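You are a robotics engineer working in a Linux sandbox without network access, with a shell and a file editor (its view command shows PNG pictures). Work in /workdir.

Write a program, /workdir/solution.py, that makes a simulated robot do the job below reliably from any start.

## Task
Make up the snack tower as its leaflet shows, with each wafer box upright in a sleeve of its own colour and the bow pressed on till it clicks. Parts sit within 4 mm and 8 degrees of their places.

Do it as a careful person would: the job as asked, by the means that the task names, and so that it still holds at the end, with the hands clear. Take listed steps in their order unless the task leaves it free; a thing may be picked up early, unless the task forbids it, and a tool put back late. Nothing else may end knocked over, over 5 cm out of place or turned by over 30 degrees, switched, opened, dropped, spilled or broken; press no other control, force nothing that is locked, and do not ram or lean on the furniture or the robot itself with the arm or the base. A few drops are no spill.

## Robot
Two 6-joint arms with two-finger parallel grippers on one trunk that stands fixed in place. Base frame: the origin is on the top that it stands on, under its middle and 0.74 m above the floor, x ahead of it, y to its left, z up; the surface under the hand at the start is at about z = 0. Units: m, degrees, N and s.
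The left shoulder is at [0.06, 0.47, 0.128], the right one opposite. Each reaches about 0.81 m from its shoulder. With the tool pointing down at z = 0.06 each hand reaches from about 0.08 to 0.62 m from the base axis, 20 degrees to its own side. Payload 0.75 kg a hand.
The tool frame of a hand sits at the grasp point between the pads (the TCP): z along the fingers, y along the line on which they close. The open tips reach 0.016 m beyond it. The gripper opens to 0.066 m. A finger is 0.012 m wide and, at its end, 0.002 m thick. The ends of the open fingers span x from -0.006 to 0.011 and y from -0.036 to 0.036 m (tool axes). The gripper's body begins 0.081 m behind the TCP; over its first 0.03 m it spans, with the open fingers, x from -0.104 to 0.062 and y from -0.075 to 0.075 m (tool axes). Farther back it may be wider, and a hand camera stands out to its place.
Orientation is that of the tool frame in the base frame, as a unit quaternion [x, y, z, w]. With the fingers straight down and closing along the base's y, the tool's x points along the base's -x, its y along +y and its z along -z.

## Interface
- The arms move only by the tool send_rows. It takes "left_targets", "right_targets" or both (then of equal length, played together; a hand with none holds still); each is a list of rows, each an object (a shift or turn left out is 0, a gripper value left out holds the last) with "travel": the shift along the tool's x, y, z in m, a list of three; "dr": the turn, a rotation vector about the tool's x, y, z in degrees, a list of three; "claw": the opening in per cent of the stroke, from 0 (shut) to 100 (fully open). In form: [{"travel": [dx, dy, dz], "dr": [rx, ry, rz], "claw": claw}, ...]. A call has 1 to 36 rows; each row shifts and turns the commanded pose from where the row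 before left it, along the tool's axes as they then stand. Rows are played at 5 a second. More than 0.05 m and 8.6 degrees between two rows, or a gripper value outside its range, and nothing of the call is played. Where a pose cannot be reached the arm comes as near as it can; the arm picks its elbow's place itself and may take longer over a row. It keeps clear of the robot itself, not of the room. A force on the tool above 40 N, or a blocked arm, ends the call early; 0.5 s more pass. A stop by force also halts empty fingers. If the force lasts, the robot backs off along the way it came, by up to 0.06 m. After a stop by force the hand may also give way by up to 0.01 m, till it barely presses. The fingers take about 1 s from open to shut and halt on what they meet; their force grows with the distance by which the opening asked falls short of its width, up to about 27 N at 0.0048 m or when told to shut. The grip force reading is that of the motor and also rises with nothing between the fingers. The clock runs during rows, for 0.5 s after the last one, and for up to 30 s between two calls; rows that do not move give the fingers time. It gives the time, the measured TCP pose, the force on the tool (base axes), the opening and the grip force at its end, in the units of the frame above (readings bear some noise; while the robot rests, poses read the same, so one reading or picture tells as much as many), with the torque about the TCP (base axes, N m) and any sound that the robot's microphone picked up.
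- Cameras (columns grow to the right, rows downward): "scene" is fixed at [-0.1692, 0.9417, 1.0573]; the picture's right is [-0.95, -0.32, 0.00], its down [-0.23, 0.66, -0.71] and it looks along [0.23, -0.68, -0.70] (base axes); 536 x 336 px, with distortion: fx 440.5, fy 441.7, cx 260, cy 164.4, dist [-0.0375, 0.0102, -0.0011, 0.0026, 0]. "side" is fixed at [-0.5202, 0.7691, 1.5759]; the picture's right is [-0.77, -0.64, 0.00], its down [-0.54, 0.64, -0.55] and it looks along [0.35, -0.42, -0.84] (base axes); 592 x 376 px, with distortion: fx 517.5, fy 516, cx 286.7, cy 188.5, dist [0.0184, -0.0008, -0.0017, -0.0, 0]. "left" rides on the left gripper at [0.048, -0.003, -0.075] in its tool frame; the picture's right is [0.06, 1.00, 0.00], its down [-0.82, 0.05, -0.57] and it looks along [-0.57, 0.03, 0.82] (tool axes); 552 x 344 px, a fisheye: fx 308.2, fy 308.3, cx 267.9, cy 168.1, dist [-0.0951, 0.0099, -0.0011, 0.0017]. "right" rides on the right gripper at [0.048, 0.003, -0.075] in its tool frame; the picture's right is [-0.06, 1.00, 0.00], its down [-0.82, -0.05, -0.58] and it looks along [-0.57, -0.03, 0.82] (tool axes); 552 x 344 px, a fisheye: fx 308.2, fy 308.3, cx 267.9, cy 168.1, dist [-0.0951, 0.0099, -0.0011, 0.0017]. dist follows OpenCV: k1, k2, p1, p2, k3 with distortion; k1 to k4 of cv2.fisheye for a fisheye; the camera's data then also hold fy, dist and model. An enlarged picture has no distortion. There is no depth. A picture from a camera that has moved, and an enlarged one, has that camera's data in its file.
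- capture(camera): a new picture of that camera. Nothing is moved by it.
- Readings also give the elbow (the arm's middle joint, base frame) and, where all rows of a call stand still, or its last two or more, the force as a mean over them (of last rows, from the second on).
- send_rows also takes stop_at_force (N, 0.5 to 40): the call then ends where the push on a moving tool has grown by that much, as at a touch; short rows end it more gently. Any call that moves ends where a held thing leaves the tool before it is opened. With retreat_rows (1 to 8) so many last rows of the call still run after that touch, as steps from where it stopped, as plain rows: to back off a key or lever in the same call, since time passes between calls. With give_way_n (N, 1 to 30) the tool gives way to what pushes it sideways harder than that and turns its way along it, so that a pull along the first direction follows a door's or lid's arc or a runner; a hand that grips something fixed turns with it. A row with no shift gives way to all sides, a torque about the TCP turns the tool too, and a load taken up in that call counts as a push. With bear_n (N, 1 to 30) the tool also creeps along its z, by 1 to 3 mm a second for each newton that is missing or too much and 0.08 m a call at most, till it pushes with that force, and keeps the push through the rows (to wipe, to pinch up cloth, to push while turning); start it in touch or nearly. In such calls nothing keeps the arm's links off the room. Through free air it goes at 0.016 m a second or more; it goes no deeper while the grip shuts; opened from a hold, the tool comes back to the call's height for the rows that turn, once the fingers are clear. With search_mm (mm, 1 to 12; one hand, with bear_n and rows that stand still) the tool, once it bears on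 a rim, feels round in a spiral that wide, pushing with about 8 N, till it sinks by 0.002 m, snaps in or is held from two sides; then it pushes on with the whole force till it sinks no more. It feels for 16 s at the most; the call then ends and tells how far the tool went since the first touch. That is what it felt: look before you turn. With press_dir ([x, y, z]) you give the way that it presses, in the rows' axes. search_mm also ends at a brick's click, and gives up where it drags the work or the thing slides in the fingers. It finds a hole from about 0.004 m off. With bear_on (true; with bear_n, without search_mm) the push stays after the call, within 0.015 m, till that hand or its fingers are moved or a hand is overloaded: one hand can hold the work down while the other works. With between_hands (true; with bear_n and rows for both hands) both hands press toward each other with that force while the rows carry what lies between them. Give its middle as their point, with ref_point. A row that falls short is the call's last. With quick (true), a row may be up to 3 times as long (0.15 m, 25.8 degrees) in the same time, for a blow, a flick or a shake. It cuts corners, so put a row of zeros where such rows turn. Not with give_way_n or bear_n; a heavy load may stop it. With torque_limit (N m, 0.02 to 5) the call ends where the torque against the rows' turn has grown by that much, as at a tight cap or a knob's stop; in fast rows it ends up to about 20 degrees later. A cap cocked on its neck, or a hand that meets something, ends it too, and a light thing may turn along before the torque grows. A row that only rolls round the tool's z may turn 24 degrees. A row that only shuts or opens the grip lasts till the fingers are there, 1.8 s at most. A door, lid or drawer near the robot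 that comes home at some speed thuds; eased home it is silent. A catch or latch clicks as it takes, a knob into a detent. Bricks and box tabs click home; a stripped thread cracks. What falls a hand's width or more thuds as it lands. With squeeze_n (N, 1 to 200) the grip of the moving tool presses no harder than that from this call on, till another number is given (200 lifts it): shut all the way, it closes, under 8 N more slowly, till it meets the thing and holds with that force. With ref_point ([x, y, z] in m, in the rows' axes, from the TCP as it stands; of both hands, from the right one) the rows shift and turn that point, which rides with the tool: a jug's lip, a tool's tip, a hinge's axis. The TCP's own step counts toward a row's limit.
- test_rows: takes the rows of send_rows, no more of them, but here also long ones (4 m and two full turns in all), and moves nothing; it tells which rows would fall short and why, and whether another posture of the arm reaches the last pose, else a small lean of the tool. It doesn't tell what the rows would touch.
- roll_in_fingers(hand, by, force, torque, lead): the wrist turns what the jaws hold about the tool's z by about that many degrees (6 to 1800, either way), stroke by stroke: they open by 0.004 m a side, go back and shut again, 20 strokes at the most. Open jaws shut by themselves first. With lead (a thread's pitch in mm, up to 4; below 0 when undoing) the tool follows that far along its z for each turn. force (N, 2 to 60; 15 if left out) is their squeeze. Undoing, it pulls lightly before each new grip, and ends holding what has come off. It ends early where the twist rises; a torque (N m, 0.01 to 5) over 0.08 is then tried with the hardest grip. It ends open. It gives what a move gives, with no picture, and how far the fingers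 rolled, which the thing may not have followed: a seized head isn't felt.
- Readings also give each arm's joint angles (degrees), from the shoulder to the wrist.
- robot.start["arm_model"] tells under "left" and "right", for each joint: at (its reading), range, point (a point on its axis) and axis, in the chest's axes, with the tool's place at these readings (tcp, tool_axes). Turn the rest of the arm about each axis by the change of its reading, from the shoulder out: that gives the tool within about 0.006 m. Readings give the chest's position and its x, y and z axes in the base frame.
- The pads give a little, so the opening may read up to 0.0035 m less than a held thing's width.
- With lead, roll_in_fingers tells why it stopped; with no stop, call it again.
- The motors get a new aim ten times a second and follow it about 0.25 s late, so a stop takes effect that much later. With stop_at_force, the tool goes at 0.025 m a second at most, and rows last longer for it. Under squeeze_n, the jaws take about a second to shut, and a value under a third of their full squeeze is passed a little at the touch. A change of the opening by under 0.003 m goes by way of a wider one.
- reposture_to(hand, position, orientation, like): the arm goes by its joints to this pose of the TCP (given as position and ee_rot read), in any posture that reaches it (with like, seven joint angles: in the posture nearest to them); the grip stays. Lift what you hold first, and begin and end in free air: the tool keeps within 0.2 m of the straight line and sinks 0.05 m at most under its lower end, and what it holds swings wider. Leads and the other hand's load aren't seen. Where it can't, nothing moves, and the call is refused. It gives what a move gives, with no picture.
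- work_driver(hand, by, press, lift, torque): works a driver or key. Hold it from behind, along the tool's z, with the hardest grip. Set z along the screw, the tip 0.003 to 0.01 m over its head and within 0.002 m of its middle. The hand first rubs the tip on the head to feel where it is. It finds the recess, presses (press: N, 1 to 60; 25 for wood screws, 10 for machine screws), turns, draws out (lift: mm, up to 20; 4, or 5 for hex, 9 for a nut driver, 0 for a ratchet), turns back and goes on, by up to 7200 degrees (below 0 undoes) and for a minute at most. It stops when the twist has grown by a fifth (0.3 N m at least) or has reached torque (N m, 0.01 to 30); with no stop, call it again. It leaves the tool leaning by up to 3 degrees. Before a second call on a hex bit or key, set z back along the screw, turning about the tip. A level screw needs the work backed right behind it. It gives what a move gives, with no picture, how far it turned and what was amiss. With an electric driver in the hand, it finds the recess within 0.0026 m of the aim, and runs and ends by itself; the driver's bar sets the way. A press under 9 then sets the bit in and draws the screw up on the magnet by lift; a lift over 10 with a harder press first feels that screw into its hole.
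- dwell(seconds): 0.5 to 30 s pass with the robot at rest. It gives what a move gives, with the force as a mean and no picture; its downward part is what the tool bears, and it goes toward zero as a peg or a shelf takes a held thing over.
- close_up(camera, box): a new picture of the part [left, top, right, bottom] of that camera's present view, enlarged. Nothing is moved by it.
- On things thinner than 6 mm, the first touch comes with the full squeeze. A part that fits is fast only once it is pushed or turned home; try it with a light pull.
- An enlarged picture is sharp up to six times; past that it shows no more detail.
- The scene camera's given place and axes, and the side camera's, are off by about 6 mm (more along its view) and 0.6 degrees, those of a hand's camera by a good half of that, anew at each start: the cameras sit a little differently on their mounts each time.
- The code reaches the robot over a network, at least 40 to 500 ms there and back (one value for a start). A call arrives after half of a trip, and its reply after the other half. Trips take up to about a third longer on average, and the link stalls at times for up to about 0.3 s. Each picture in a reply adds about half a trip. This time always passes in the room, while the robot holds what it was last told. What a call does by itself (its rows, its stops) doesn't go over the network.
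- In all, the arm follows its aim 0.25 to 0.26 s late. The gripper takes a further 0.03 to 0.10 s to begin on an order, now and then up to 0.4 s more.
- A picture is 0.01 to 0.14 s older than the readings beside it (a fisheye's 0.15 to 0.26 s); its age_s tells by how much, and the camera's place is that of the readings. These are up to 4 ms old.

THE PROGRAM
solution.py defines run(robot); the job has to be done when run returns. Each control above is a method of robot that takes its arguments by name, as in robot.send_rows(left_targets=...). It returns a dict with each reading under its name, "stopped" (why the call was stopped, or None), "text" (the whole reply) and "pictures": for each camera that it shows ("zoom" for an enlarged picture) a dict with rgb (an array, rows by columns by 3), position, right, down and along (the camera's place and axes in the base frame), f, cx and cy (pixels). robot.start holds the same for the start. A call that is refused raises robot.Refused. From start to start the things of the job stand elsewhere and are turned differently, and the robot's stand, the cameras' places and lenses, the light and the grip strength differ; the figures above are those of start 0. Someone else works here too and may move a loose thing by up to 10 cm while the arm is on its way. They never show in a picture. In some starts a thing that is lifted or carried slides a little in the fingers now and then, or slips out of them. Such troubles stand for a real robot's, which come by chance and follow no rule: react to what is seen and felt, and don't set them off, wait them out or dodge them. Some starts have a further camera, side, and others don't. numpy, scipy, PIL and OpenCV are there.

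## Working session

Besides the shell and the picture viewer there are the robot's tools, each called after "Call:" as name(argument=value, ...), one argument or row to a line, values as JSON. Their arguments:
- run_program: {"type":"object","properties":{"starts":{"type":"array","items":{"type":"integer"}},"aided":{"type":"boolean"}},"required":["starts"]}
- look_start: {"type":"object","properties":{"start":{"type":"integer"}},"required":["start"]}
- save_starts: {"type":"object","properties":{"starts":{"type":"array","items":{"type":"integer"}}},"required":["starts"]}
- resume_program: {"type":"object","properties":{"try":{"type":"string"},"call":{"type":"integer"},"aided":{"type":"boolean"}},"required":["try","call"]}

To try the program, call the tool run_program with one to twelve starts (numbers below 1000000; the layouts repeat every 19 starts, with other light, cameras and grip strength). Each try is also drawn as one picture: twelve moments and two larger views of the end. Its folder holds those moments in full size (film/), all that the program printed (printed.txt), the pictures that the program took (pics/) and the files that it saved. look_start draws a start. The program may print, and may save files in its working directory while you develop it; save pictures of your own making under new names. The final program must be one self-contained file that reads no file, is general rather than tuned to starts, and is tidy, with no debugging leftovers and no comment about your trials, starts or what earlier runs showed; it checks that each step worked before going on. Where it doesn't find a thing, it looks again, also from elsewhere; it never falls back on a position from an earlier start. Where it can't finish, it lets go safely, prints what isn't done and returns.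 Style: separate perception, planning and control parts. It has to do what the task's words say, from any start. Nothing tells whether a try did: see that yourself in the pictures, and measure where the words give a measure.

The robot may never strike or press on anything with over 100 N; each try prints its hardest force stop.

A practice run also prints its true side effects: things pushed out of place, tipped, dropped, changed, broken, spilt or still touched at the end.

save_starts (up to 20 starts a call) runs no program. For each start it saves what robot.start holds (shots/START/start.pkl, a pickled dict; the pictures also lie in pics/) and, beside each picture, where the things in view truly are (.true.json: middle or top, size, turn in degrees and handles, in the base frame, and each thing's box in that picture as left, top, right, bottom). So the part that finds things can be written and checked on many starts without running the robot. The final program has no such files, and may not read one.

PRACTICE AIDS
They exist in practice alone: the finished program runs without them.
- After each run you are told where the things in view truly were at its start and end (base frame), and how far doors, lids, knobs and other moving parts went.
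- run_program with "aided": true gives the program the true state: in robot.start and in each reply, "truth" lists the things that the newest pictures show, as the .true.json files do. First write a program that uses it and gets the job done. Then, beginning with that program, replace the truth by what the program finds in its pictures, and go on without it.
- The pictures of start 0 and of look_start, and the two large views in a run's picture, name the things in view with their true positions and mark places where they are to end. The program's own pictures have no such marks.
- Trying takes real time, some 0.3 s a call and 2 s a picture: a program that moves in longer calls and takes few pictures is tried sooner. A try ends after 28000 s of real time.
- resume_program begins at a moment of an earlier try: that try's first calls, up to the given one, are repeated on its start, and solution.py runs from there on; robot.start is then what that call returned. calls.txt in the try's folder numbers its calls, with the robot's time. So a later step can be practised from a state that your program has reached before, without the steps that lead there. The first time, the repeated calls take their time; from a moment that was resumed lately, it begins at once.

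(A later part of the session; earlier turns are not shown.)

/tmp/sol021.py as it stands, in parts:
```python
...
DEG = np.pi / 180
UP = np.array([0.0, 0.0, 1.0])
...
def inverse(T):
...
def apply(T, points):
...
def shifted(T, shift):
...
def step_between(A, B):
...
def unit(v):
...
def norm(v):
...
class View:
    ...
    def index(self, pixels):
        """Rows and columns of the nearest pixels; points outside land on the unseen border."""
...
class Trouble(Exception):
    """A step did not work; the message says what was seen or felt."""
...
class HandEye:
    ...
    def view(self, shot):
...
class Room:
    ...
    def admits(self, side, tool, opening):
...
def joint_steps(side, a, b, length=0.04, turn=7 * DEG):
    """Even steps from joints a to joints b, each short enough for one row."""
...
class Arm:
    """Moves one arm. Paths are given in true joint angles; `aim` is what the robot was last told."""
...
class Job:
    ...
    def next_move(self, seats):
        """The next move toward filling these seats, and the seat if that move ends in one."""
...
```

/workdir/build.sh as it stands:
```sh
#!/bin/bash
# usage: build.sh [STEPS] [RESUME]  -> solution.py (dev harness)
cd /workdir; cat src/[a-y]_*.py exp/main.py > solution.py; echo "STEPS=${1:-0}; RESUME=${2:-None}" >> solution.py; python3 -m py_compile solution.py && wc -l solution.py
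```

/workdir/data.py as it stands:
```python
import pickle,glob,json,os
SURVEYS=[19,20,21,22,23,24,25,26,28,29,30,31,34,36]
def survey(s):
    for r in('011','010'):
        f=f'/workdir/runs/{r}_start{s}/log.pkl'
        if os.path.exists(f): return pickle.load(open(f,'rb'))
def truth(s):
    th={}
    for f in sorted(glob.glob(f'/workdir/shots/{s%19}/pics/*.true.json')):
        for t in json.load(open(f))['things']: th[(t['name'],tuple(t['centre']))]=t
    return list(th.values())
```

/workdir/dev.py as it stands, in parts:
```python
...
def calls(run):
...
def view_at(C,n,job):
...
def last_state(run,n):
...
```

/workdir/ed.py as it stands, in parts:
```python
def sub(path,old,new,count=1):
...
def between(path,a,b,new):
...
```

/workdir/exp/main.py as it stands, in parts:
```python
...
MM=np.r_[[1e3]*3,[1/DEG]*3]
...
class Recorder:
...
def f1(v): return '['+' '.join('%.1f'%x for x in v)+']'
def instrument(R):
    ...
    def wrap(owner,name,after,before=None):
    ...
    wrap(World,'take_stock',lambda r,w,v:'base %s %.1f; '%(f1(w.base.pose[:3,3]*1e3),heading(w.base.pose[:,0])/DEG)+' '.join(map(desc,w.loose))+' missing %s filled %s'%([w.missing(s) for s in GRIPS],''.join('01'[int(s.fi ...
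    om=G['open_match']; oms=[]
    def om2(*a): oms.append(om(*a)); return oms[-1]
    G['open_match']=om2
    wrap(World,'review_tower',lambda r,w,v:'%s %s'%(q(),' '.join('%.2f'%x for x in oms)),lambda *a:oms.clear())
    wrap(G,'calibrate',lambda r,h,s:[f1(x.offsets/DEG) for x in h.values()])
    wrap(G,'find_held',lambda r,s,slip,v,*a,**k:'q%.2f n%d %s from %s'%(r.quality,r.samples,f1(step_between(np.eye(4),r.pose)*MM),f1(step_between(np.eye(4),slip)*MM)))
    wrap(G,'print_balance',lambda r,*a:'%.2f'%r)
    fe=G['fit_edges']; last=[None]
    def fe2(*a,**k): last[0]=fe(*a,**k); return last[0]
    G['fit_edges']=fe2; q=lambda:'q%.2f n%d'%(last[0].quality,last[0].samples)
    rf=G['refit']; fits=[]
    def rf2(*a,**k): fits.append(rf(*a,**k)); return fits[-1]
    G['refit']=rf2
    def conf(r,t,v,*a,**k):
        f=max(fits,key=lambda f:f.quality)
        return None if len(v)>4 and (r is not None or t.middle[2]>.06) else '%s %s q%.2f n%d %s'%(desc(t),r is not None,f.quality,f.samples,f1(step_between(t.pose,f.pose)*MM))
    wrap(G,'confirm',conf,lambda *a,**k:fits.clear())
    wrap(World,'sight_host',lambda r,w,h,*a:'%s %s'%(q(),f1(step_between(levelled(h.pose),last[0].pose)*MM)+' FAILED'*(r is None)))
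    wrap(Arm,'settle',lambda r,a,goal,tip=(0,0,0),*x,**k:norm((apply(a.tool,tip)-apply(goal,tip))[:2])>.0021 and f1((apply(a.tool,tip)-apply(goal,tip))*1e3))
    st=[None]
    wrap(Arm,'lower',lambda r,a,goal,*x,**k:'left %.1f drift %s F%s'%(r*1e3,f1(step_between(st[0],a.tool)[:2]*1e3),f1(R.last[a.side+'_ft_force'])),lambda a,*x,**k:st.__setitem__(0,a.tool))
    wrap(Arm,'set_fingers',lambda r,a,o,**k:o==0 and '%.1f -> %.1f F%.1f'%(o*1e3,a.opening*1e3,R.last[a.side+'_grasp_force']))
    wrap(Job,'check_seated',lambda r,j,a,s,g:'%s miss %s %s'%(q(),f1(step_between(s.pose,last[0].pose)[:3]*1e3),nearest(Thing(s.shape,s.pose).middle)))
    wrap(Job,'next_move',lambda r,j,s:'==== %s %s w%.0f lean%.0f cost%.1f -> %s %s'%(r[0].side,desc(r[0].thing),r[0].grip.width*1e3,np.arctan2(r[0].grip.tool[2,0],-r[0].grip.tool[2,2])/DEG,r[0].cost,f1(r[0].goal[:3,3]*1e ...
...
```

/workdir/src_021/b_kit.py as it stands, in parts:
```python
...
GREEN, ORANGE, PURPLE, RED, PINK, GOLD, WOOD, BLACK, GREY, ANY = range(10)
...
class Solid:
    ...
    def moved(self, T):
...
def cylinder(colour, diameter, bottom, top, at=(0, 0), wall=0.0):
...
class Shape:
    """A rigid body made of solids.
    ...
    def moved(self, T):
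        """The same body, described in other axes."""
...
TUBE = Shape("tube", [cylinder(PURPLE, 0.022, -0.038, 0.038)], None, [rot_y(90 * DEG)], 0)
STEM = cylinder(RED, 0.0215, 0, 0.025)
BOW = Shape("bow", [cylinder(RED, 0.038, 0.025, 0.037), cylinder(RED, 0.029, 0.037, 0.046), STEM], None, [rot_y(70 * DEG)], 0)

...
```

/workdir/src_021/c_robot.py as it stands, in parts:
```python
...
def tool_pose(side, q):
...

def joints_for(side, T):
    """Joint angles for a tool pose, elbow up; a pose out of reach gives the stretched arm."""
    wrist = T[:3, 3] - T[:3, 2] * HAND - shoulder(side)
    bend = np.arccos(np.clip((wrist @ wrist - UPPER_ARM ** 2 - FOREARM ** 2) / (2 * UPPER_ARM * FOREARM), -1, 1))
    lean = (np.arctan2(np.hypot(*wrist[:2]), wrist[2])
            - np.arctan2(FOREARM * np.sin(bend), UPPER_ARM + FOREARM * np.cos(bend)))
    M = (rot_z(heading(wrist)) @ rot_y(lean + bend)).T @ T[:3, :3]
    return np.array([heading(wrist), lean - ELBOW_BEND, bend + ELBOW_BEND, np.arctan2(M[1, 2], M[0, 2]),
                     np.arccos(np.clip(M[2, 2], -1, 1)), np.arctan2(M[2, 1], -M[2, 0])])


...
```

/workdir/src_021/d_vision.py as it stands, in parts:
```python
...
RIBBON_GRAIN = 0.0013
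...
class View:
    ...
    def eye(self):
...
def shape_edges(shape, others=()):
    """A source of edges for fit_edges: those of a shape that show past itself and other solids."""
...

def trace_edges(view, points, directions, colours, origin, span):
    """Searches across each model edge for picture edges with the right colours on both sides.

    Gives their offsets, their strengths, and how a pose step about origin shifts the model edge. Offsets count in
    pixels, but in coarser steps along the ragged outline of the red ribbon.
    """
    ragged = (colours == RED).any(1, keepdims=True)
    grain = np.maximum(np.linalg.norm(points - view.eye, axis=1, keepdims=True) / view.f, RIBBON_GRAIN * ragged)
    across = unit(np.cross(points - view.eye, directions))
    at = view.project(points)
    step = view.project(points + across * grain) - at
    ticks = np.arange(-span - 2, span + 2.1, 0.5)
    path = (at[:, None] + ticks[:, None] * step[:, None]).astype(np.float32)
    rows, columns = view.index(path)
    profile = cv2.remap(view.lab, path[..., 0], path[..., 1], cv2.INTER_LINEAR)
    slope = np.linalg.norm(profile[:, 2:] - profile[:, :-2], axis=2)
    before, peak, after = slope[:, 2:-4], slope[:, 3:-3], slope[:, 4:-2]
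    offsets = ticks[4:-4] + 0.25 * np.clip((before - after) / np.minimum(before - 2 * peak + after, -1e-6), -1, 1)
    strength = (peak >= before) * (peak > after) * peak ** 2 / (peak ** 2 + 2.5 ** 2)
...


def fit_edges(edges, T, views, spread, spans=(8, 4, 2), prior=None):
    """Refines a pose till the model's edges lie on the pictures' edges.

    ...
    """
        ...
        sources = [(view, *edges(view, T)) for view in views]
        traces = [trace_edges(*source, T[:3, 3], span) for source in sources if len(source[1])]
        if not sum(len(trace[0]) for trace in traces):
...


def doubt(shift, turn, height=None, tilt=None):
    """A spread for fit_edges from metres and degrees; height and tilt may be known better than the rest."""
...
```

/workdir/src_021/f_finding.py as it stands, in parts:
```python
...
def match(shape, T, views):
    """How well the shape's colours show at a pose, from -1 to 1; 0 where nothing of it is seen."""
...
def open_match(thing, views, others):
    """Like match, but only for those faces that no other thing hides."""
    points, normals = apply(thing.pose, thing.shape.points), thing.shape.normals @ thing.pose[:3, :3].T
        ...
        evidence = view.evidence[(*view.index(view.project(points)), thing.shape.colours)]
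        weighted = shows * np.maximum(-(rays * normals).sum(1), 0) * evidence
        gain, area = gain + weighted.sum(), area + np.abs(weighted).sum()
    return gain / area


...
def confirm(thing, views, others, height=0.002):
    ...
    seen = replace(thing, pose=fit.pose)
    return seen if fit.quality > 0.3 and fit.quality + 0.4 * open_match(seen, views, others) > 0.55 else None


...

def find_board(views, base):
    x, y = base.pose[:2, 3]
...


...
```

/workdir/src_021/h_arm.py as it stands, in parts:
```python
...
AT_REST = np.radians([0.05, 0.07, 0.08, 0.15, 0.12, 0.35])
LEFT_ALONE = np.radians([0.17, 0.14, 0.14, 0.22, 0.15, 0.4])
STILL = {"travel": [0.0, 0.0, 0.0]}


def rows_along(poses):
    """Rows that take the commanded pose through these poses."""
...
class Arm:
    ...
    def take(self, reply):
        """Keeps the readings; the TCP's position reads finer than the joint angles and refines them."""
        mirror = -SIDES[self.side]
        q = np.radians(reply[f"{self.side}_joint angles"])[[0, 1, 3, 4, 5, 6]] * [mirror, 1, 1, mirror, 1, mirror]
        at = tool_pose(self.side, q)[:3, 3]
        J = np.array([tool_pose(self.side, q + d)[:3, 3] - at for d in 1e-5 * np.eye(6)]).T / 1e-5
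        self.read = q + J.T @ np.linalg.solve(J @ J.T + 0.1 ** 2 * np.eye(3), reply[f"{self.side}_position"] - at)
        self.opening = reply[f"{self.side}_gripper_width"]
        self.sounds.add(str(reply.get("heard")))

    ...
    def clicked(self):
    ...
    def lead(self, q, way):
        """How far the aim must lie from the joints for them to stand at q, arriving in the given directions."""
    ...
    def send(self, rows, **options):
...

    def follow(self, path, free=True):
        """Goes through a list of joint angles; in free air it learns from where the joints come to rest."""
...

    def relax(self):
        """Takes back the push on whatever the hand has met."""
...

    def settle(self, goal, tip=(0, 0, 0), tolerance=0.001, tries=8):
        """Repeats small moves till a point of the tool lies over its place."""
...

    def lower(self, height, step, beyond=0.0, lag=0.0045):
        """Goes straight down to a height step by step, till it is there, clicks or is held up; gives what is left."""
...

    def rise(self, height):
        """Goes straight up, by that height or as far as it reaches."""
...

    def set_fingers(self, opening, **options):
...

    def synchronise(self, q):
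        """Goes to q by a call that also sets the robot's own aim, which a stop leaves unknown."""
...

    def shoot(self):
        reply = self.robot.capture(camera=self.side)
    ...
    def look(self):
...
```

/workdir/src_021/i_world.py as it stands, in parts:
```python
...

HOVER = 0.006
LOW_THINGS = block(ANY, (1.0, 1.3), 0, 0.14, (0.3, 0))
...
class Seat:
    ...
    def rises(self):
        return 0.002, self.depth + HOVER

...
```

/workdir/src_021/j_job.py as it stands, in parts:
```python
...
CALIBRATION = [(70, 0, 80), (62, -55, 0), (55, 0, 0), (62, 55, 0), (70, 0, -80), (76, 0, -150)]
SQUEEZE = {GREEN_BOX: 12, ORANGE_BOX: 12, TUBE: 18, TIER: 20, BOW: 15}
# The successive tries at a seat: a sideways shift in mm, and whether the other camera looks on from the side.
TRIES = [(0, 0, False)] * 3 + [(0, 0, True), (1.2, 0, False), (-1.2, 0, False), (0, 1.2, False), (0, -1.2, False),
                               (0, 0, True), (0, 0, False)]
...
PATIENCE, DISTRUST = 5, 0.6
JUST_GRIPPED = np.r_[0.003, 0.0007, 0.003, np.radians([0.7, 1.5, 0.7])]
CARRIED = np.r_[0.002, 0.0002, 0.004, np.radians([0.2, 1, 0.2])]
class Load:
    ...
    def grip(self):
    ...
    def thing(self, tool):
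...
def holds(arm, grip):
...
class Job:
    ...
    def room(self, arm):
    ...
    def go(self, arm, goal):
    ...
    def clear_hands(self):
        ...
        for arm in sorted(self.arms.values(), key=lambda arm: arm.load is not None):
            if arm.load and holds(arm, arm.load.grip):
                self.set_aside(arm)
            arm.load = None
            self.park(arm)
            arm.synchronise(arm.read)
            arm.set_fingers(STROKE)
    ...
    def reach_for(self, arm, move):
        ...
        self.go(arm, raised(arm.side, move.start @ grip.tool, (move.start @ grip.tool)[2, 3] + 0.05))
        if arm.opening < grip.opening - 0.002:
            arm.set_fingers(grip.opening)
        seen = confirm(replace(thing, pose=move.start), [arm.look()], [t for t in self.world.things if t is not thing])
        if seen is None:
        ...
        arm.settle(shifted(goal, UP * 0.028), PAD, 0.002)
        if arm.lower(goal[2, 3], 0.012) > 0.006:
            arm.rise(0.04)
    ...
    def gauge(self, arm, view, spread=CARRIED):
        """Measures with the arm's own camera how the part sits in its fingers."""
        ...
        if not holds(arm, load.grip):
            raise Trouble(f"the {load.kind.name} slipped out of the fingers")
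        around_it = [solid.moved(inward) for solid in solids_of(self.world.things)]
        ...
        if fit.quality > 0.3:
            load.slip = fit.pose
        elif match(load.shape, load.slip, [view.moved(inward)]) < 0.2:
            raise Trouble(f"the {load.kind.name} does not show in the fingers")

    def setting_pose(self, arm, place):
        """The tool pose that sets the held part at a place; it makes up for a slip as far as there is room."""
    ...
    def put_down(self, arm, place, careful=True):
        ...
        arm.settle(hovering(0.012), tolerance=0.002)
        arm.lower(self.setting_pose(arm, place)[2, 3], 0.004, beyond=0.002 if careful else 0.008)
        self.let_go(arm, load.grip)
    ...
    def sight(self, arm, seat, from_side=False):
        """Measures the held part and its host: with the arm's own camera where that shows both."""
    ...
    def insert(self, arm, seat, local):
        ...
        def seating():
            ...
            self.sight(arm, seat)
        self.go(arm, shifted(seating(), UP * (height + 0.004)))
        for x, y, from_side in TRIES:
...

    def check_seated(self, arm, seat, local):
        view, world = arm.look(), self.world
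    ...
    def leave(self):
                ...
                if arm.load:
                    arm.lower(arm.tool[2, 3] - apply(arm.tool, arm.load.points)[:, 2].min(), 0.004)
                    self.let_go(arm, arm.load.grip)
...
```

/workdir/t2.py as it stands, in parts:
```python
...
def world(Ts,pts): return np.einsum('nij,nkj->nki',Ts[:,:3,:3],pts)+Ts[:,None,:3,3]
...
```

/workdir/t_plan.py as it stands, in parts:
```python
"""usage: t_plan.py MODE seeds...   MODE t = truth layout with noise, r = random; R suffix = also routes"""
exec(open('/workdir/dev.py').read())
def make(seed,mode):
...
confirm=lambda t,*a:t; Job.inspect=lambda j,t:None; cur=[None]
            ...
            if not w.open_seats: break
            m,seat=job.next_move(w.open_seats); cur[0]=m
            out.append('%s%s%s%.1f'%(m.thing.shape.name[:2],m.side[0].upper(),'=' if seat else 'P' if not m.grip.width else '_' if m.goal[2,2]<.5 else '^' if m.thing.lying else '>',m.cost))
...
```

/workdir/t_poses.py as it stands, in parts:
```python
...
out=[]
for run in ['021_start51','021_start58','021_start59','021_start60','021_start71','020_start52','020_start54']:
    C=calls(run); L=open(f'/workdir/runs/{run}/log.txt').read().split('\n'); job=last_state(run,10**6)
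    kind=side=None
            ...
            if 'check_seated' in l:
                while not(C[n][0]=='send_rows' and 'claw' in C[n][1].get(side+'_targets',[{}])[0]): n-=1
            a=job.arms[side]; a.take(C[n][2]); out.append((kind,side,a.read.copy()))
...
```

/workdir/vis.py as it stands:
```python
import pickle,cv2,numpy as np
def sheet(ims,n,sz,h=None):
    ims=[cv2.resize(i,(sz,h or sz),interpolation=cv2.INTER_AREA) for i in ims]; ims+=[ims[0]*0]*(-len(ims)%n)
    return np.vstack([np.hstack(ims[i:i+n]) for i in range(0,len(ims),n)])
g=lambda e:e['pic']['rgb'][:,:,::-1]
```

```bash
cd /workdir; export OMP_NUM_THREADS=1 OPENBLAS_NUM_THREADS=1
python3 - <<'EOF'
from ed import *
sub('c_robot.py','''def joints_for(side, T):''','''def jacobian(side, q, tip=(0, 0, 0)):
    """How a point of the tool moves with each joint."""
    at = apply(tool_pose(side, q), tip)
    return np.array([apply(tool_pose(side, q + d), tip) - at for d in 1e-5 * np.eye(6)]).T / 1e-5


def joints_for(side, T):''')
sub('h_arm.py','''        q = np.radians(reply[f"{self.side}_joint angles"])[[0, 1, 3, 4, 5, 6]] * [mirror, 1, 1, mirror, 1, mirror]
        at = tool_pose(self.side, q)[:3, 3]
        J = np.array([tool_pose(self.side, q + d)[:3, 3] - at for d in 1e-5 * np.eye(6)]).T / 1e-5
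        self.read = q + J.T @ np.linalg.solve(J @ J.T + 0.1 ** 2 * np.eye(3), reply[f"{self.side}_position"] - at)
''','''        self.posture = [float(angle) for angle in reply[f"{self.side}_joint angles"]]
        q = np.radians(self.posture)[[0, 1, 3, 4, 5, 6]] * [mirror, 1, 1, mirror, 1, mirror]
        J, error = jacobian(self.side, q), reply[f"{self.side}_position"] - tool_pose(self.side, q)[:3, 3]
        self.read = q + J.T @ np.linalg.solve(J @ J.T + 0.1 ** 2 * np.eye(3), error)
''')
between('h_arm.py','    def follow(self','    def relax(self)','''    def aim_at(self, *stops):
        """Takes the aim through some joint angles."""
        aims = [self.aim]
        for stop in stops:
            aims += joint_steps(self.side, aims[-1], stop, 0.048, 8.3 * DEG)
        rows = rows_along([tool_pose(self.side, aim) for aim in aims]) + [STILL] * (2 if len(aims) > 4 else 1)
        for first in range(0, len(rows), 36):
            self.send(rows[first:first + 36])
        self.aim = aims[-1]

    def follow(self, path, free=True):
        """Goes through a list of joint angles; in free air it learns from where the joints come to rest."""
        stops, last = [], self.read
        for q in np.array(path) - self.eye.offsets:
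            way = np.sign(q - last) * (np.abs(q - last) > (AT_REST if free else LEFT_ALONE))
            last = np.where(way, q, last)
            stops.append(last + self.lead(last, way))
        self.aim_at(*stops)
        error = self.aim - self.read - self.lead(self.read, way)
        if free and np.abs(error).max() < 2 * DEG:
            self.trim = np.clip(self.trim + error * (0.1 * np.abs(way) + 0.35 * np.array([way < 0, way > 0])), -DEG, DEG)

''')
between('h_arm.py','    def lower(self','    def rise(self','''    def lower(self, goal, step, beyond=0.0, lag=0.0045, tip=(0, 0, 0), rim=np.inf):
        """Sinks step by step to a goal's height, and gives what is left of the way.

        It ends early at a click, where it is held up, or where the held part slides. The wrist steers the tip over
        its place till it passes the rim, which is that high above the goal.
        """
        start, planned, opening = self.tool, self.joints, self.opening
        way = np.sign(joints_for(self.side, shifted(start, -UP * 0.015)) - planned)
        down, depth, pauses = 0.0, start[2, 3] - goal[2, 3] + beyond, 0
        self.sounds.clear()
        while down < depth and not self.clicked and abs(self.opening - opening) < SLIDING:
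            miss = apply(goal, tip) - apply(self.tool, tip)
            above, aside = -miss[2] - rim, norm(miss[:2])
            if 0.001 < above < 0.007 and aside > (0.001 if pauses < 6 else 0.002):
                pauses += 1
            else:
                down = min(depth, down + step)
            q = joints_for(self.side, shifted(start, -UP * down))
            aim, planned = self.aim + q - planned, q
            aim[LIFTING] = (q - self.eye.offsets + self.lead(q, way))[LIFTING]
            if above > 0:
                aim[STEERING] += 0.6 * np.linalg.solve(jacobian(self.side, q, tip)[:2, STEERING], miss[:2])
            self.aim_at(aim)
            behind = self.tool[2, 3] - (start[2, 3] - down)
            if behind > lag or pauses > 8:
                break
            lag = min(lag, behind + lag + 0.0025) if behind < -0.0025 else lag
        return self.tool[2, 3] - goal[2, 3]

''')
sub('h_arm.py','''            if behind > lag or pauses > 8:
                break
            lag = min(lag, behind + lag + 0.0025) if behind < -0.0025 else lag
''','''            ahead = max(ahead, -behind - 0.0025)
            if behind + ahead > lag or pauses > 8:
                break
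''')
sub('h_arm.py','''        down, depth, pauses = 0.0, start[2, 3] - goal[2, 3] + beyond, 0
''','''        depth, down, ahead, pauses = start[2, 3] - goal[2, 3] + beyond, 0.0, 0.0, 0
''')
sub('h_arm.py','''STILL = {"travel": [0.0, 0.0, 0.0]}
''','''LIFTING, STEERING = [1, 2], [3, 4]
STILL = {"travel": [0.0, 0.0, 0.0]}
# A change of the opening by this much tells that the held part slides in the fingers.
SLIDING = 0.0008
''')
between('h_arm.py','    def synchronise(self','    def shoot(self','''    def synchronise(self):
        """Tells the robot the aim outright, since its own drifts over many rows and is unknown after a stop."""
        T = tool_pose(self.side, self.aim)
        with suppress(self.robot.Refused):
            self.take(self.robot.reposture_to(hand=self.side, position=T[:3, 3].tolist(), like=self.posture,
                                              orientation=Rotation.from_matrix(T[:3, :3]).as_quat().tolist()))
            self.trim = np.zeros((2, 6))

''')
sub('j_job.py','arm.synchronise(arm.read)','arm.synchronise()')
sub('j_job.py','''            if arm.load and holds(arm, arm.load.grip):
''','''            if arm.load and arm.opening > EMPTY:
''')
sub('j_job.py','''JUST_GRIPPED =''','''# Shut fingers that open less than this hold nothing.
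EMPTY = 0.004
JUST_GRIPPED =''')
sub('j_job.py','BOW: 15}','BOW: 22}')
sub('j_job.py','''        if arm.opening < grip.opening - 0.002:
            arm.set_fingers(grip.opening)
''','''        arm.synchronise()
        if arm.opening < grip.opening - 0.002:
            arm.set_fingers(grip.opening)
''')
sub('j_job.py','if arm.lower(goal[2, 3], 0.012) > 0.006:','if arm.lower(goal, 0.01) > 0.006:')
sub('j_job.py','''raise Trouble(f"the {load.kind.name} slipped out of the fingers")''','''raise Trouble(f"the {load.kind.name} has slipped")''')
sub('j_job.py','''        elif match(load.shape, load.slip, [view.moved(inward)]) < 0.2:
''','''        elif fit.samples > 12 and open_match(load.thing(view.tool), [view], self.world.things) < 0:
''')
sub('j_job.py','arm.lower(self.setting_pose(arm, place)[2, 3], 0.004,','arm.lower(self.setting_pose(arm, place), 0.004,')
sub('j_job.py','''        load.slip = fit.pose
        miss = load.foot - foot
''','''        if load.kind is BOW:
            fit = max(find_stem(load.planned.tool, fit.pose, load.slip, views, around_it), replace(fit, quality=0.35),
                      key=lambda fit: fit.quality)
        load.slip = fit.pose
        miss = load.foot - foot
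''')
between('j_job.py','        self.go(arm, shifted(seating(), UP * (height + 0.004)))','    def check_seated','''        self.go(arm, shifted(seating(), UP * height))
        for x, y, from_side in TRIES:
            self.sight(arm, seat, from_side)
            tool, before, opening = shifted(seating(), [x / 1000, y / 1000, 0]), arm.tool, arm.opening
            if load.swung and not self.room(arm).admits(arm.side, tool, arm.opening):
                raise Trouble(f"the {seat.shape.name} has swung too far in the fingers")
            arm.settle(shifted(tool, UP * height), load.foot, 0.0025)
            if norm((apply(before, load.foot) - apply(tool, load.foot))[:2]) > 0.007:
                continue
            left = arm.lower(tool, 0.003, beyond=0.002, tip=load.foot, rim=seat.depth)
            if seat.shape is BOW:
                on_pin = left < 0.0075 and abs(arm.opening - opening) < SLIDING
                if arm.clicked or (on_pin and self.press(arm, tool)):
                    return
            elif left < 0.006:
                self.gauge(arm, arm.look())
                if arm.tool[2, 3] - seating()[2, 3] < 0.006:
                    return
            arm.rise(seating()[2, 3] + height - arm.tool[2, 3])
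        raise Trouble(f"the {seat.shape.name} does not go into its place")

    def press(self, arm, goal):
        """Presses the held part down ever harder, and tells whether it clicked."""
        arm.lower(goal, 0.003, beyond=0.018, lag=0.018)
        arm.relax()
        return arm.clicked

''')
sub('j_job.py','arm.lower(arm.tool[2, 3] - apply(arm.tool, arm.load.points)[:, 2].min(), 0.004)','arm.lower(shifted(arm.tool, -UP * apply(arm.tool, arm.load.points)[:, 2].min()), 0.004)')
sub('i_world.py','HOVER = 0.006','HOVER = 0.014')
sub('d_vision.py','def trace_edges(view, points, directions, colours, origin, span):','def trace_edges(view, points, directions, colours, origin, span, ribbon_grain=RIBBON_GRAIN):')
sub('d_vision.py','view.f, RIBBON_GRAIN * ragged)','view.f, ribbon_grain * ragged)')
sub('d_vision.py','spans=(8, 4, 2), prior=None):','spans=(8, 4, 2), prior=None, ribbon_grain=RIBBON_GRAIN):')
sub('d_vision.py','trace_edges(*source, T[:3, 3], span) for','trace_edges(*source, T[:3, 3], span, ribbon_grain) for')
sub('f_finding.py','''def find_board(views, base):''','''def find_stem(grip, slip, prior, views, around_it):
    """Refines the shift of a held bow on its stem, whose outline is sharper than that of its loops."""
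    stem, loops = Shape("stem", [STEM]).moved(inverse(grip)), LOOPS.moved(inverse(grip))

    def edges(view, T):
        return shape_edges(stem, [loops.moved(T), *around_it])(view, T)
    return fit_edges(edges, slip, views, doubt(0.004, 3), (12, 8, 4, 2), prior, ribbon_grain=0)


def find_board(views, base):''')
sub('b_kit.py','STEM = cylinder(RED, 0.0215, 0, 0.025)\n','STEM, LOOPS = cylinder(RED, 0.0215, 0, 0.025), cylinder(RED, 0.042, 0.021, 0.04)\n')
sub('f_finding.py','''        weighted = shows * np.maximum(-(rays * normals).sum(1), 0) * evidence
''','''        weighted = shows * np.maximum(-(rays * normals).sum(1), 0) * -(rays * unit(normals)).sum(1) * evidence
''')
sub('f_finding.py','''"""Like match, but only for those faces that no other thing hides."""''','''"""Like match, but only for those faces that no other thing hides; one seen at a slant may mirror and counts less."""''')
sub('f_finding.py','open_match(seen, views, others) > 0.55','open_match(seen, views, others) > 0.5')
EOF
sed -n '/def lower/,/def rise/p' src/h_arm.py; grep -n "lower" exp/main.py t_plan.py; grep -B1 -A1 "False q" runs/02[01]*/log.txt | grep "False" | cut -c1-150
```

```text
    def lower(self, goal, step, beyond=0.0, lag=0.0045, tip=(0, 0, 0), rim=np.inf):
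        """Sinks step by step to a goal's height, and gives what is left of the way.

        It ends early at a click, where it is held up, or where the held part slides. The wrist steers the tip over
        its place till it passes the rim, which is that high above the goal.
        """
        start, planned, opening = self.tool, self.joints, self.opening
        way = np.sign(joints_for(self.side, shifted(start, -UP * 0.015)) - planned)
        depth, down, ahead, pauses = start[2, 3] - goal[2, 3] + beyond, 0.0, 0.0, 0
        self.sounds.clear()
        while down < depth and not self.clicked and abs(self.opening - opening) < SLIDING:
            miss = apply(goal, tip) - apply(self.tool, tip)
            above, aside = -miss[2] - rim, norm(miss[:2])
            if 0.001 < above < 0.007 and aside > (0.001 if pauses < 6 else 0.002):
                pauses += 1
            else:
                down = min(depth, down + step)
            q = joints_for(self.side, shifted(start, -UP * down))
            aim, planned = self.aim + q - planned, q
            aim[LIFTING] = (q - self.eye.offsets + self.lead(q, way))[LIFTING]
            if above > 0:
                aim[STEERING] += 0.6 * np.linalg.solve(jacobian(self.side, q, tip)[:2, STEERING], miss[:2])
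            self.aim_at(aim)
            behind = self.tool[2, 3] - (start[2, 3] - down)
            ahead = max(ahead, -behind - 0.0025)
            if behind + ahead > lag or pauses > 8:
                break
        return self.tool[2, 3] - goal[2, 3]

    def rise(self, height):
exp/main.py:73:    wrap(Arm,'lower',lambda r,a,goal,*x,**k:'left %.1f drift %s F%s'%(r*1e3,f1(step_between(st[0],a.tool)[:2]*1e3),f1(R.last[a.side+'_ft_force'])),lambda a,*x,**k:st.__setitem__(0,a.tool))
t_plan.py:44:def lower(a,h,*x,**k): a.follow([joints_for(a.side,shifted(a.tool,UP*(h-a.tool[2,3])))]); a.sounds.add('snap'); return 0.
t_plan.py:45:Arm.lower=lower; Job.gauge=lambda *a:None; Job.check_seated=lambda j,a,s,l:j.world.accept(s,s.host.pose@l)
runs/020_start39/log.txt:#609 t1503 c323 confirm or[544.5 288.4 2.0]L False q0.43 n431 [-0.3 1.7 3.2 -5.6 2.3 -1.4]
runs/021_start59/log.txt:#404 t723 c135 confirm bo[599.6 330.5 23.0] False q0.38 n346 [-3.0 0.4 -1.8 -0.0 -0.1 -0.1]
runs/021_start60/log.txt:#368 t687 c127 confirm tu[439.3 -130.8 47.0] False q0.44 n49 [-0.9 -0.2 0.7 0.3 -0.0 -0.1]
runs/021_start60/log.txt:#481 t887 c169 confirm tu[438.6 -130.1 47.0] False q0.44 n49 [-0.9 -0.6 0.1 0.1 0.7 0.0]
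runs/021_start71/log.txt:#69 t185 c55 confirm gr[148.3 141.8 56.5] False q0.41 n62 [2.4 2.0 -1.9 0.1 -0.1 0.5]
runs/021_start71/log.txt:#445 t833 c163 confirm tu[127.1 -351.6 11.1]L False q0.04 n27 [-0.9 -0.9 -0.1 0.6 0.0 -0.3]
runs/021_start71/log.txt:#486 t930 c189 confirm tu[127.1 -351.6 11.1]L False q0.31 n228 [34.9 -15.1 4.9 -3.6 -0.6 18.2]
```

```bash
cd /workdir; export OMP_NUM_THREADS=1 OPENBLAS_NUM_THREADS=1; cat > t_open.py <<'EOF'
exec(open('/workdir/dev.py').read())
for run in ['021_start51','021_start58','021_start59','021_start60','021_start71','020_start52']:
    C=calls(run); L=open(f'/workdir/runs/{run}/log.txt').read().split('\n'); out=[]
    for l in L:
        if 'next_move' in l: w=l.split('====')[1].split(); side,kind=w[0],w[1][:2]
        if ' lower ' in l:
            n=int(l.split()[0][1:]); o=[]
            for m in range(n,n-8,-1):
                if C[m][0]!='send_rows' or 'claw' in C[m][1].get(side+'_targets',[{}])[0]: break
                o.append(C[m][2][side+'_gripper_width']*1e3)
            if o: out.append('%s%.1f'%(kind[0],np.ptp(o)))
    print(run,' '.join(out))
for run,n in (('021_start60',368),('021_start60',481),('021_start71',69),('021_start71',445)):
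    C=calls(run); job=last_state(run,n); move,seat=job.next_move(job.world.open_seats); v=view_at(C,n,job); th=replace(move.thing,pose=move.start); others=[t for t in job.world.things if t is not move.thing]
    print(run,n,'%.2f'%open_match(th,[v],others),confirm(th,[v],others) is not None)
EOF
python3 t_open.py; cat t_plan.py
```

```text
021_start51 o0.0 o0.0 g0.0 g0.0 g0.0 g0.0 g0.0 o0.0 o0.0 g0.5 g0.0 g0.0 g0.0 o0.0 o0.0 o0.0 o0.0 o0.1 o0.0 o0.1 o0.0 u0.0 u0.0 b0.0 b0.0 t0.0 t0.0 t0.0 t0.5 t0.0 t0.0 t0.3 t0.0 t0.0 t0.0 t0.0 t0.0 t0.0 t0.0 t0.1 t0.0 t0.0 t0.3 t0.0 t0.2 t0.0 t0.0 t0.0
021_start58 g0.0 g0.1 g0.0 g0.3 g0.0 g0.0 g0.4 g0.0 g0.0 g0.1 g0.0 g0.0 g0.4 o0.0 o0.0 o0.0 o0.0 o0.0 o0.3 o0.0 o0.0 o0.0 o0.0 o0.0 o0.0 o0.0 o0.0 u0.0 u0.0 b0.0 b0.0 t0.0 t0.0 t0.0 t0.0 t0.0 t0.0 t0.0 t0.0
021_start59 g0.0 g0.0 o0.0 o0.0 o0.0 o0.0 o0.0 g0.0 g0.0 g0.0 g0.0 g0.0 g0.0 o0.6 o0.3 o0.0 o0.0 o0.2 o0.2 o0.0 o0.0 o0.0 u0.0 u0.0 b0.0 b0.0 t0.0 t0.1 t0.0 t0.0 t0.0 t0.0 t0.0 t0.0 t0.0 t0.0
021_start60 g0.0 g0.0 o0.0 o0.0 o0.0 o0.1 g0.0 g0.0 g0.0 g0.1 g0.0 g0.0 o0.0 o0.0 o0.0 o0.0 u0.0 u0.0 b0.0 b0.5 t0.0 t0.1 t0.0 t0.0 t0.0 t0.0 t0.0 t0.0 t0.0 t0.0 t0.0 t0.0 t0.0
021_start71 g0.0 g0.3 o0.0 o0.0 o0.0 o0.0 o0.0 g0.0 g0.0 o0.0 o0.3 g0.0 g0.0 u0.0 u0.1 b0.0 b0.1 t0.0 t0.0 t0.0 t0.0 t0.0 t0.0 t0.0 t0.1 t0.0 t0.0 t0.0 t0.1 t0.0 t0.0
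020_start52 g0.0 g0.0 g0.0 g0.0 g0.0 g0.0 o0.0 o0.0 o0.0 o0.0 o0.0 o0.0 u0.0 u0.0 b0.0 b0.3 t0.0 t0.0 t0.0 t0.0 t0.0 t0.0 t0.0 t0.0
021_start60 368 0.40 True
021_start60 481 0.38 True
021_start71 69 0.49 True
"""usage: t_plan.py MODE seeds...   MODE t = truth layout with noise, r = random; R suffix = also routes"""
exec(open('/workdir/dev.py').read())
def make(seed,mode):
    rng=np.random.default_rng(seed); T=truth(seed); job=state('016_start42',337); w=job.world=World()
    by=lambda n:[t for t in T if n in t['name']]
    off=rng.uniform(-.012,.012,2)
    xy=lambda t:np.array(t['centre'][:2])+off
    b=xy(by('board')[0]) if by('board') else np.array([.309,.015])+off
    w.board=Thing(BOARD,pose([*b,0]))
    lf=by('leaflet'); w.leaflet=Thing(LEAFLET,pose([*((xy(lf[0]) if lf else b+[.27,0])-[.096,0]),0]))
    ground=lambda p:BOARD_TOP*bool(np.all(np.abs(p-b)<[.15,.32]))
    w.base.pose=pose([*xy(by('base')[0]),BOARD_TOP],rot_z(by('base')[0]['yaw']*DEG if mode=='t' else rng.uniform(0,7)))
    def put(S,p,yaw,rest=0,flip=False):
        R=S.rests[rest]; R=R if rest==0 else rot_z(-heading(R[:,2]))@R
        return Thing(S,S.resting(rot_z(yaw+np.pi*flip)@R,p,ground(p)),inspected=True)
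    cols=list(rng.permutation(6)); cloth=[xy(t) for t in by('duster')+by('cloth')]
    t=by('tier')[0]; w.loose=[put(TIER,xy(t),t['yaw']*DEG)]
    items=[]
    for k,t in enumerate(by('wafer')):
        ly=t['tilt']>30; items.append(((GREEN_BOX,ORANGE_BOX)[cols[k%6]%2],xy(t),(t['yaw']+90)*DEG,0 if not ly else 2 if t['centre'][2]>.021 else 1))
    for t in by('tube'): items.append((TUBE,xy(t),(t['yaw']+90)*DEG,int(t['tilt']>30)))
    items.append((BOW,xy(by('bow')[0]),0,0))
    for S,p,yaw,rest in items:
        if mode=='r' and rng.random()<.6:
            for _ in range(300):
                r=int(rng.choice([0,0,0,1,1,2][:6 if 'box' in S.name else 4 if S is TUBE else 3])); p2=rng.uniform([0,.1],[.6,.43]) if S is not TUBE else rng.uniform([0,-.44],[.4,-.1])
                th=put(S,p2,rng.uniform(0,7),r); P=apply(th.pose,np.r_[S.corners,S.points])
                others=w.things+[put(*i) for i in items if i[1] is not p]
                sol=[s for s in solids_of(others) if s.half[1]<.3 and not(s.colour==WOOD and s.wall)]+ROBOT_STAND
                if distance_from(sol,P).min()>.025 and distance_from([s for s in w.board.solids if s.wall],P).min()>.002 and len({ground(q[:2]) for q in P})==1 and all(norm(p2-c)>.1 for c in cloth): p,yaw,rest=p2,heading(th.pose[:,2] if r else th.pose[:,0]),r; break
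        w.loose.append(put(S,p+rng.normal(size=2)*.001,yaw,rest,rest and rng.random()<.5))
    def fake(colour,points,views):
        ok=(points[:,0]<.63)&(np.abs(points[:,1])<.53)&(distance_from(ROBOT_STAND,points+UP*.005)>0)&(distance_from(solids_of(w.loose+[w.base,w.leaflet]),points+UP*.005)>.004)
        for c in cloth: ok&=np.abs(points[:,:2]-c).max(1)>.06
        return ok*2.-1
    globals()['votes']=fake
    w.ground=level_ground([],w.board,[t for t in w.loose if not t.lying])
    for side,a in job.arms.items(): a.read=joints_for(side,pose([.25,.45*SIDES[side],.3],pointing_down()))-a.eye.offsets; a.opening=STROKE; a.load=None
    job.parked=set(SIDES); job.unsure=[]
    return job
def follow(a,path,free=True): a.read=path[-1]-a.eye.offsets
Arm.follow=follow; Arm.set_fingers=lambda a,o,**k:setattr(a,'opening',o or cur[0].grip.width); Arm.look=lambda a:None
Arm.settle=lambda a,goal,*x,**k:a.follow([joints_for(a.side,goal)])
def lower(a,h,*x,**k): a.follow([joints_for(a.side,shifted(a.tool,UP*(h-a.tool[2,3])))]); a.sounds.add('snap'); return 0.
Arm.lower=lower; Job.gauge=lambda *a:None; Job.check_seated=lambda j,a,s,l:j.world.accept(s,s.host.pose@l)
confirm=lambda t,*a:t; Job.inspect=lambda j,t:None; cur=[None]
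def sight(j,arm,seat,*a):
    if seat.shape in(TIER,BOW):
        held=arm.load.thing(arm.tool); P=apply(held.pose,held.shape.corners)
        g=j.views_of(j.other(arm),[P[P[:,2]<P[:,2].min()+.026],apply(seat.host.pose,seat.host.shape.points[::2])],(.17,.21,.25,.29),(18,28,38)); next(g); next(g)
Job.sight=sight
if __name__=='__main__':
  mode=sys.argv[1]
  for seed in map(int,sys.argv[2:]):
    job=make(seed,mode[0]); w=job.world; out=[]; t0=time.time()
    try:
        for k in range(30):
            if not w.open_seats: break
            m,seat=job.next_move(w.open_seats); cur[0]=m
            out.append('%s%s%s%.1f'%(m.thing.shape.name[:2],m.side[0].upper(),'=' if seat else 'P' if not m.grip.width else '_' if m.goal[2,2]<.5 else '^' if m.thing.lying else '>',m.cost))
            if 'R' in mode: job.carry_out(m,seat)
            else:
                w.loose.remove(m.thing)
                w.accept(seat,m.goal) if seat else w.loose.append(Thing(m.thing.shape,m.goal,True))
        else: out.append('LOOP')
        if 'R' in mode:
            for a in job.arms.values(): job.park(a)
    except Trouble as e:
        out.append('FAIL %s '%e+' '.join('%s%s%s'%(t.shape.name[:2],f1(t.middle*1e3),'L%.0f'%(heading(t.pose[:,2])/DEG) if t.lying else '') for t in w.loose if t.shape in[s.shape for s in w.open_seats]))
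    print(seed,'%.0fs'%(time.time()-t0),' '.join(o for o in out if '=' not in o or float(o.split('=')[1])>3),flush=True)Traceback (most recent call last):
  File "/workdir/src/h_arm.py", line 61, in send
    reply = self.robot.send_rows(**{f"{self.side}_targets": rows}, **options)
            ^^^^^^^^^^^^^^^^^^^^
AttributeError: 'NoneType' object has no attribute 'send_rows'

During handling of the above exception, another exception occurred:

Traceback (most recent call last):
  File "/workdir/t_open.py", line 14, in <module>
    C=calls(run); job=last_state(run,n); move,seat=job.next_move(job.world.open_seats); v=view_at(C,n,job); th=replace(move.thing,pose=move.start); others=[t for t in job.world.things if t is not move.thing]
                                                   ~~~~~~~~~~~~~^^^^^^^^^^^^^^^^^^^^^^
  File "/workdir/src/j_job.py", line 407, in next_move
    self.inspect(thing)
    ~~~~~~~~~~~~^^^^^^^
  File "/workdir/src/j_job.py", line 188, in inspect
    for view in self.views_of(arm, [top[top[:, 2] > thing.middle[2]] + UP * 0.012], (0.17, 0.21, 0.25), (50, 65)):
                ~~~~~~~~~~~~~^^^^^^^^^^^^^^^^^^^^^^^^^^^^^^^^^^^^^^^^^^^^^^^^^^^^^^^^^^^^^^^^^^^^^^^^^^^^^^^^^^^^
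  File "/workdir/src/j_job.py", line 117, in views_of
    arm.set_fingers(STROKE)
    ~~~~~~~~~~~~~~~^^^^^^^^
  File "/workdir/src/h_arm.py", line 141, in set_fingers
    self.send([{**STILL, "claw": float(100 * min(1, opening / STROKE))}, STILL], **options)
    ~~~~~~~~~^^^^^^^^^^^^^^^^^^^^^^^^^^^^^^^^^^^^^^^^^^^^^^^^^^^^^^^^^^^^^^^^^^^^^^^^^^^^^^
  File "/workdir/src/h_arm.py", line 62, in send
    except self.robot.Refused as refusal:
           ^^^^^^^^^^^^^^^^^^
AttributeError: 'NoneType' object has no attribute 'Refused'
```

```bash
cd /workdir; export OMP_NUM_THREADS=1 OPENBLAS_NUM_THREADS=1; python3 - <<'EOF'
s=open('t_plan.py').read()
s=s.replace("UP*(h-a.tool[2,3])","UP*(h[2,3]-a.tool[2,3])").replace("Arm.follow=follow;","Arm.follow=follow; Arm.synchronise=lambda a:None;")
open('t_plan.py','w').write(s)
s=open('exp/main.py').read()
a=s.index("    st=[None]"); b=s.index("    wrap(Arm,'set_fingers'")
s=s[:a]+'''    tr=[]
    wrap(Arm,'aim_at',lambda r,a,*x:tr.append(a.tool))
    def low(r,a,goal,*x,tip=(0,0,0),rim=None,**k):
        P=np.array([apply(T,tip)-apply(goal,tip) for T in tr])*1e3; s='left %.1f n%d F%s op%.1f '%(r*1e3,len(P)-1,f1(R.last[a.side+'_ft_force']),a.opening*1e3)
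        if rim is None: return s+'end '+f1(P[-1,:2])
        return s+'rim%.0f '%(rim*1e3)+' '.join('%.0f:%.1f'%(p[2]-rim*1e3,norm(p[:2])) for p in P)
    wrap(Arm,'lower',low,lambda a,*x,**k:tr.__setitem__(slice(None),[a.tool]))
    wrap(G,'find_stem',lambda r,g,slip,*a:'q%.2f n%d %s'%(r.quality,r.samples,f1(step_between(slip,r.pose)*MM)))
'''+s[b:]
open('exp/main.py','w').write(s)
EOF
(python3 t_plan.py tR 0 1 2 3 4 5 6 7 8 9 > a.txt 2>&1 &) ; python3 t_plan.py tR 10 11 12 13 14 15 16 17 18 > b.txt 2>&1; sleep 20; cat a.txt b.txt
```

```text
0 53s orL^4.3 orL_1.5 orL^2.6
1 57s orL^2.6 grL^4.3 orL_3.5 grL^4.3 orL^4.3 orL^4.3
2 63s grL^4.5 grL>0.9 orL>0.9 tuR>0.8
3 50s orL_3.3 grL^4.6 grL=3.4 orL^4.4 tuR^4.9
4 40s 
5 50s grL^4.3 tuR>2.4
6 56s orL^2.6 grL^4.3
7 55s grL^4.3 orL>1.5 tuR^3.7
8 55s grL^4.8 tuR>1.0
10 72s grL^4.3 grL_3.7 grL^4.5 tuR_3.0 tuR>1.2 tuR^4.2
11 52s grL_3.7 grLP1.2 grL_3.6 grL^4.5 grL^4.4
12 41s 
13 51s grL>3.6 orL^4.3
14 44s tuR_3.0 tuR^3.8
15 44s orL_2.4 orL^2.3 tuR=3.1 tuR>1.3
16 53s grL^4.3 tuR=3.6 tuR^3.8
17 61s grL>1.4 grL_1.4 orL^4.4 grL^3.0 tuR^3.5
18 60s tuR>0.8 tuR>0.8
```

```bash
cd /workdir; export OMP_NUM_THREADS=1 OPENBLAS_NUM_THREADS=1; cat a.txt | tail -1; sed -i 's/return 0.002, self.depth + HOVER$/return 0.002, self.depth + HOVER \/ 2/' src/i_world.py; (python3 t_plan.py t 0 1 2 3 4 5 6 7 8 9 > a.txt 2>&1 &) ; python3 t_plan.py t 10 11 12 13 14 15 16 17 18 > b.txt 2>&1; sleep 25; cat a.txt b.txt
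```

```text
9 44s orL_3.7 orL^4.3 tuR^3.5
0 14s orL^4.3 orL_1.5 orL^2.6
1 16s orL^2.6 grL^4.3 orL_3.5 grL^4.3 orL^4.3 orL^4.3
2 18s grL^4.5 orL>0.9 tuR>0.8
3 15s orL_3.3 grL^4.6 grL=3.3 orL^4.4 tuR^4.9
4 11s 
5 12s grL^4.3 tuR=3.6
6 12s orL^2.6 grL^4.3
7 12s grL^4.3 tuR^3.7
8 15s grL^4.8 tuR>1.0
9 12s orL_3.7 orL^4.3 tuR^3.5
10 26s grL^4.3 grL_3.7 grL^4.5 tuR_3.0 tuR>1.2 tuR^4.2
11 15s grL_3.7 grLP1.2 grL^4.4 grL_3.6 grL^4.5
12 10s 
13 13s grL>3.6 orL^4.3
14 14s tuR_3.0 tuR^3.8
15 18s orL_2.4 orL^2.3 tuR>1.3
16 11s grL^4.3 tuR=3.4 tuR^3.8
17 14s grL=4.0 grL_1.4 orL^4.4 grL^2.5 grL=3.8 tuR^3.5
18 21s tuR>0.8 tuR>0.8
```

```bash
cd /workdir; grep "next_move" runs/021_start68/log.txt | cut -c1-130 | head -20
```

```text
#66 t155 c53 next_move ==== left or[88.4 170.0 47.5] w44 lean0 cost0.8 -> [161.1 11.6 63.7] seat
#93 t223 c57 next_move ==== left or[368.9 274.1 56.5] w44 lean0 cost0.8 -> [273.3 17.7 64.4] seat
#126 t268 c61 next_move ==== left gr[500.8 282.7 47.5] w16 lean-4 cost0.9 -> [163.8 -52.3 64.6] seat
#154 t308 c65 next_move ==== left or[428.3 61.1 56.5] w44 lean-14 cost2.1 -> [222.2 -79.6 64.9] seat
#195 t387 c87 next_move ==== left gr[176.0 360.9 19.0]L w44 lean90 cost3.0 -> [67.6 273.8 8.0] ground
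#219 t431 c97 next_move ==== left gr[192.1 426.0 8.3]L w0 lean180 cost1.1 -> [172.5 348.4 8.3] ground
#233 t469 c104 next_move ==== left gr[174.5 349.8 8.9]L w44 lean90 cost3.4 -> [256.6 375.7 8.0] ground
#254 t506 c108 next_move ==== left gr[67.6 273.8 8.0]L w44 lean-55 cost4.4 -> [67.6 273.8 47.5] ground
#276 t547 c110 next_move ==== left gr[67.6 273.8 47.5] w16 lean4 cost0.9 -> [215.1 49.4 64.5] seat
#306 t588 c115 next_move ==== left gr[256.6 375.7 8.0]L w44 lean-55 cost4.3 -> [256.6 375.7 47.5] ground
#327 t625 c117 next_move ==== left gr[256.6 375.7 47.5] w16 lean11 cost1.0 -> [275.4 -45.8 64.8] seat
#359 t670 c122 next_move ==== right up[369.3 -258.9 45.5] w28 lean0 cost0.5 -> [218.0 -16.1 119.9] seat
#394 t744 c134 next_move ==== left bo[283.6 211.4 32.0] w40 lean-8 cost0.6 -> [217.2 -18.7 182.9] seat
#578 t1162 c245 next_move ==== left bo[332.9 344.9 9.7] w40 lean8 cost1.0 -> [217.8 -17.6 183.4] seat
```

```bash
cd /workdir; ./build.sh 0 "('021_start68',359)"
```

```text
2355 solution.py
```

Call:
resume_program(
  try="021_start68",
  call=359,
)

```text
start 68: the program ran to its end; ended at 1139 s after 275 calls; force stops 0; side effects: none; picture: runs/027_start68/film.png
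truly, at the start (base frame, m): tower base middle [0.218, -0.018, 0.073], turned -117.0 degrees; wafer box middle [0.37, 0.271, 0.057], turned -114.0 degrees; wafer box middle [0.178, 0.358, 0.02], turned -10.0 degrees; wafer box middle [0.09, 0.171, 0.048], turned -21.0 degrees; wafer box middle [0.194, 0.423, 0.008], turned 165.0 degrees; wafer box middle [0.427, 0.058, 0.057], turned -124.0 degrees; wafer box middle [0.5, 0.278, 0.048], turned 71.0 degrees; upper tier middle [0.364, -0.26, 0.046], turned -90.0 degrees; sweet tube middle [0.151, -0.368, 0.038], turned 90.0 degrees; sweet tube middle [0.307, -0.378, 0.038], turned 107.0 degrees; sweet tube middle [0.081, -0.268, 0.038], turned 33.0 degrees; sweet tube middle [0.223, -0.373, 0.038], turned -70.0 degrees; ribbon bow middle [0.285, 0.21, 0.033], turned 123.0 degrees; tower kit board middle [0.309, -0.035, 0.011], turned -90.0 degrees; tower leaflet middle [0.581, -0.044, 0.133], turned -89.0 degrees; yellow duster middle [0.364, 0.435, 0.014]
truly, at the end (base frame, m): tower base middle [0.218, -0.018, 0.073], turned -117.0 degrees; wafer box middle [0.271, 0.017, 0.065], turned -57.0 degrees; wafer box middle [0.214, 0.047, 0.065], turned -177.0 degrees; wafer box middle [0.161, 0.011, 0.065], turned -117.0 degrees; wafer box middle [0.274, -0.047, 0.065], turned -118.0 degrees; wafer box middle [0.22, -0.081, 0.065], turned -176.0 degrees; wafer box middle [0.164, -0.052, 0.065], turned -57.0 degrees; upper tier middle [0.218, -0.017, 0.156], turned -120.0 degrees; sweet tube middle [0.206, 0.028, 0.162], turned -35.0 degrees; sweet tube middle [0.172, -0.029, 0.162], turned 42.0 degrees; sweet tube middle [0.263, -0.005, 0.162], turned -29.0 degrees; sweet tube middle [0.23, -0.063, 0.162],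 turned -138.0 degrees; ribbon bow middle [0.218, -0.017, 0.205], turned -19.0 degrees; yellow duster middle [0.364, 0.435, 0.014]; red dishcloth middle [0.398, -0.514, 0.019]
```

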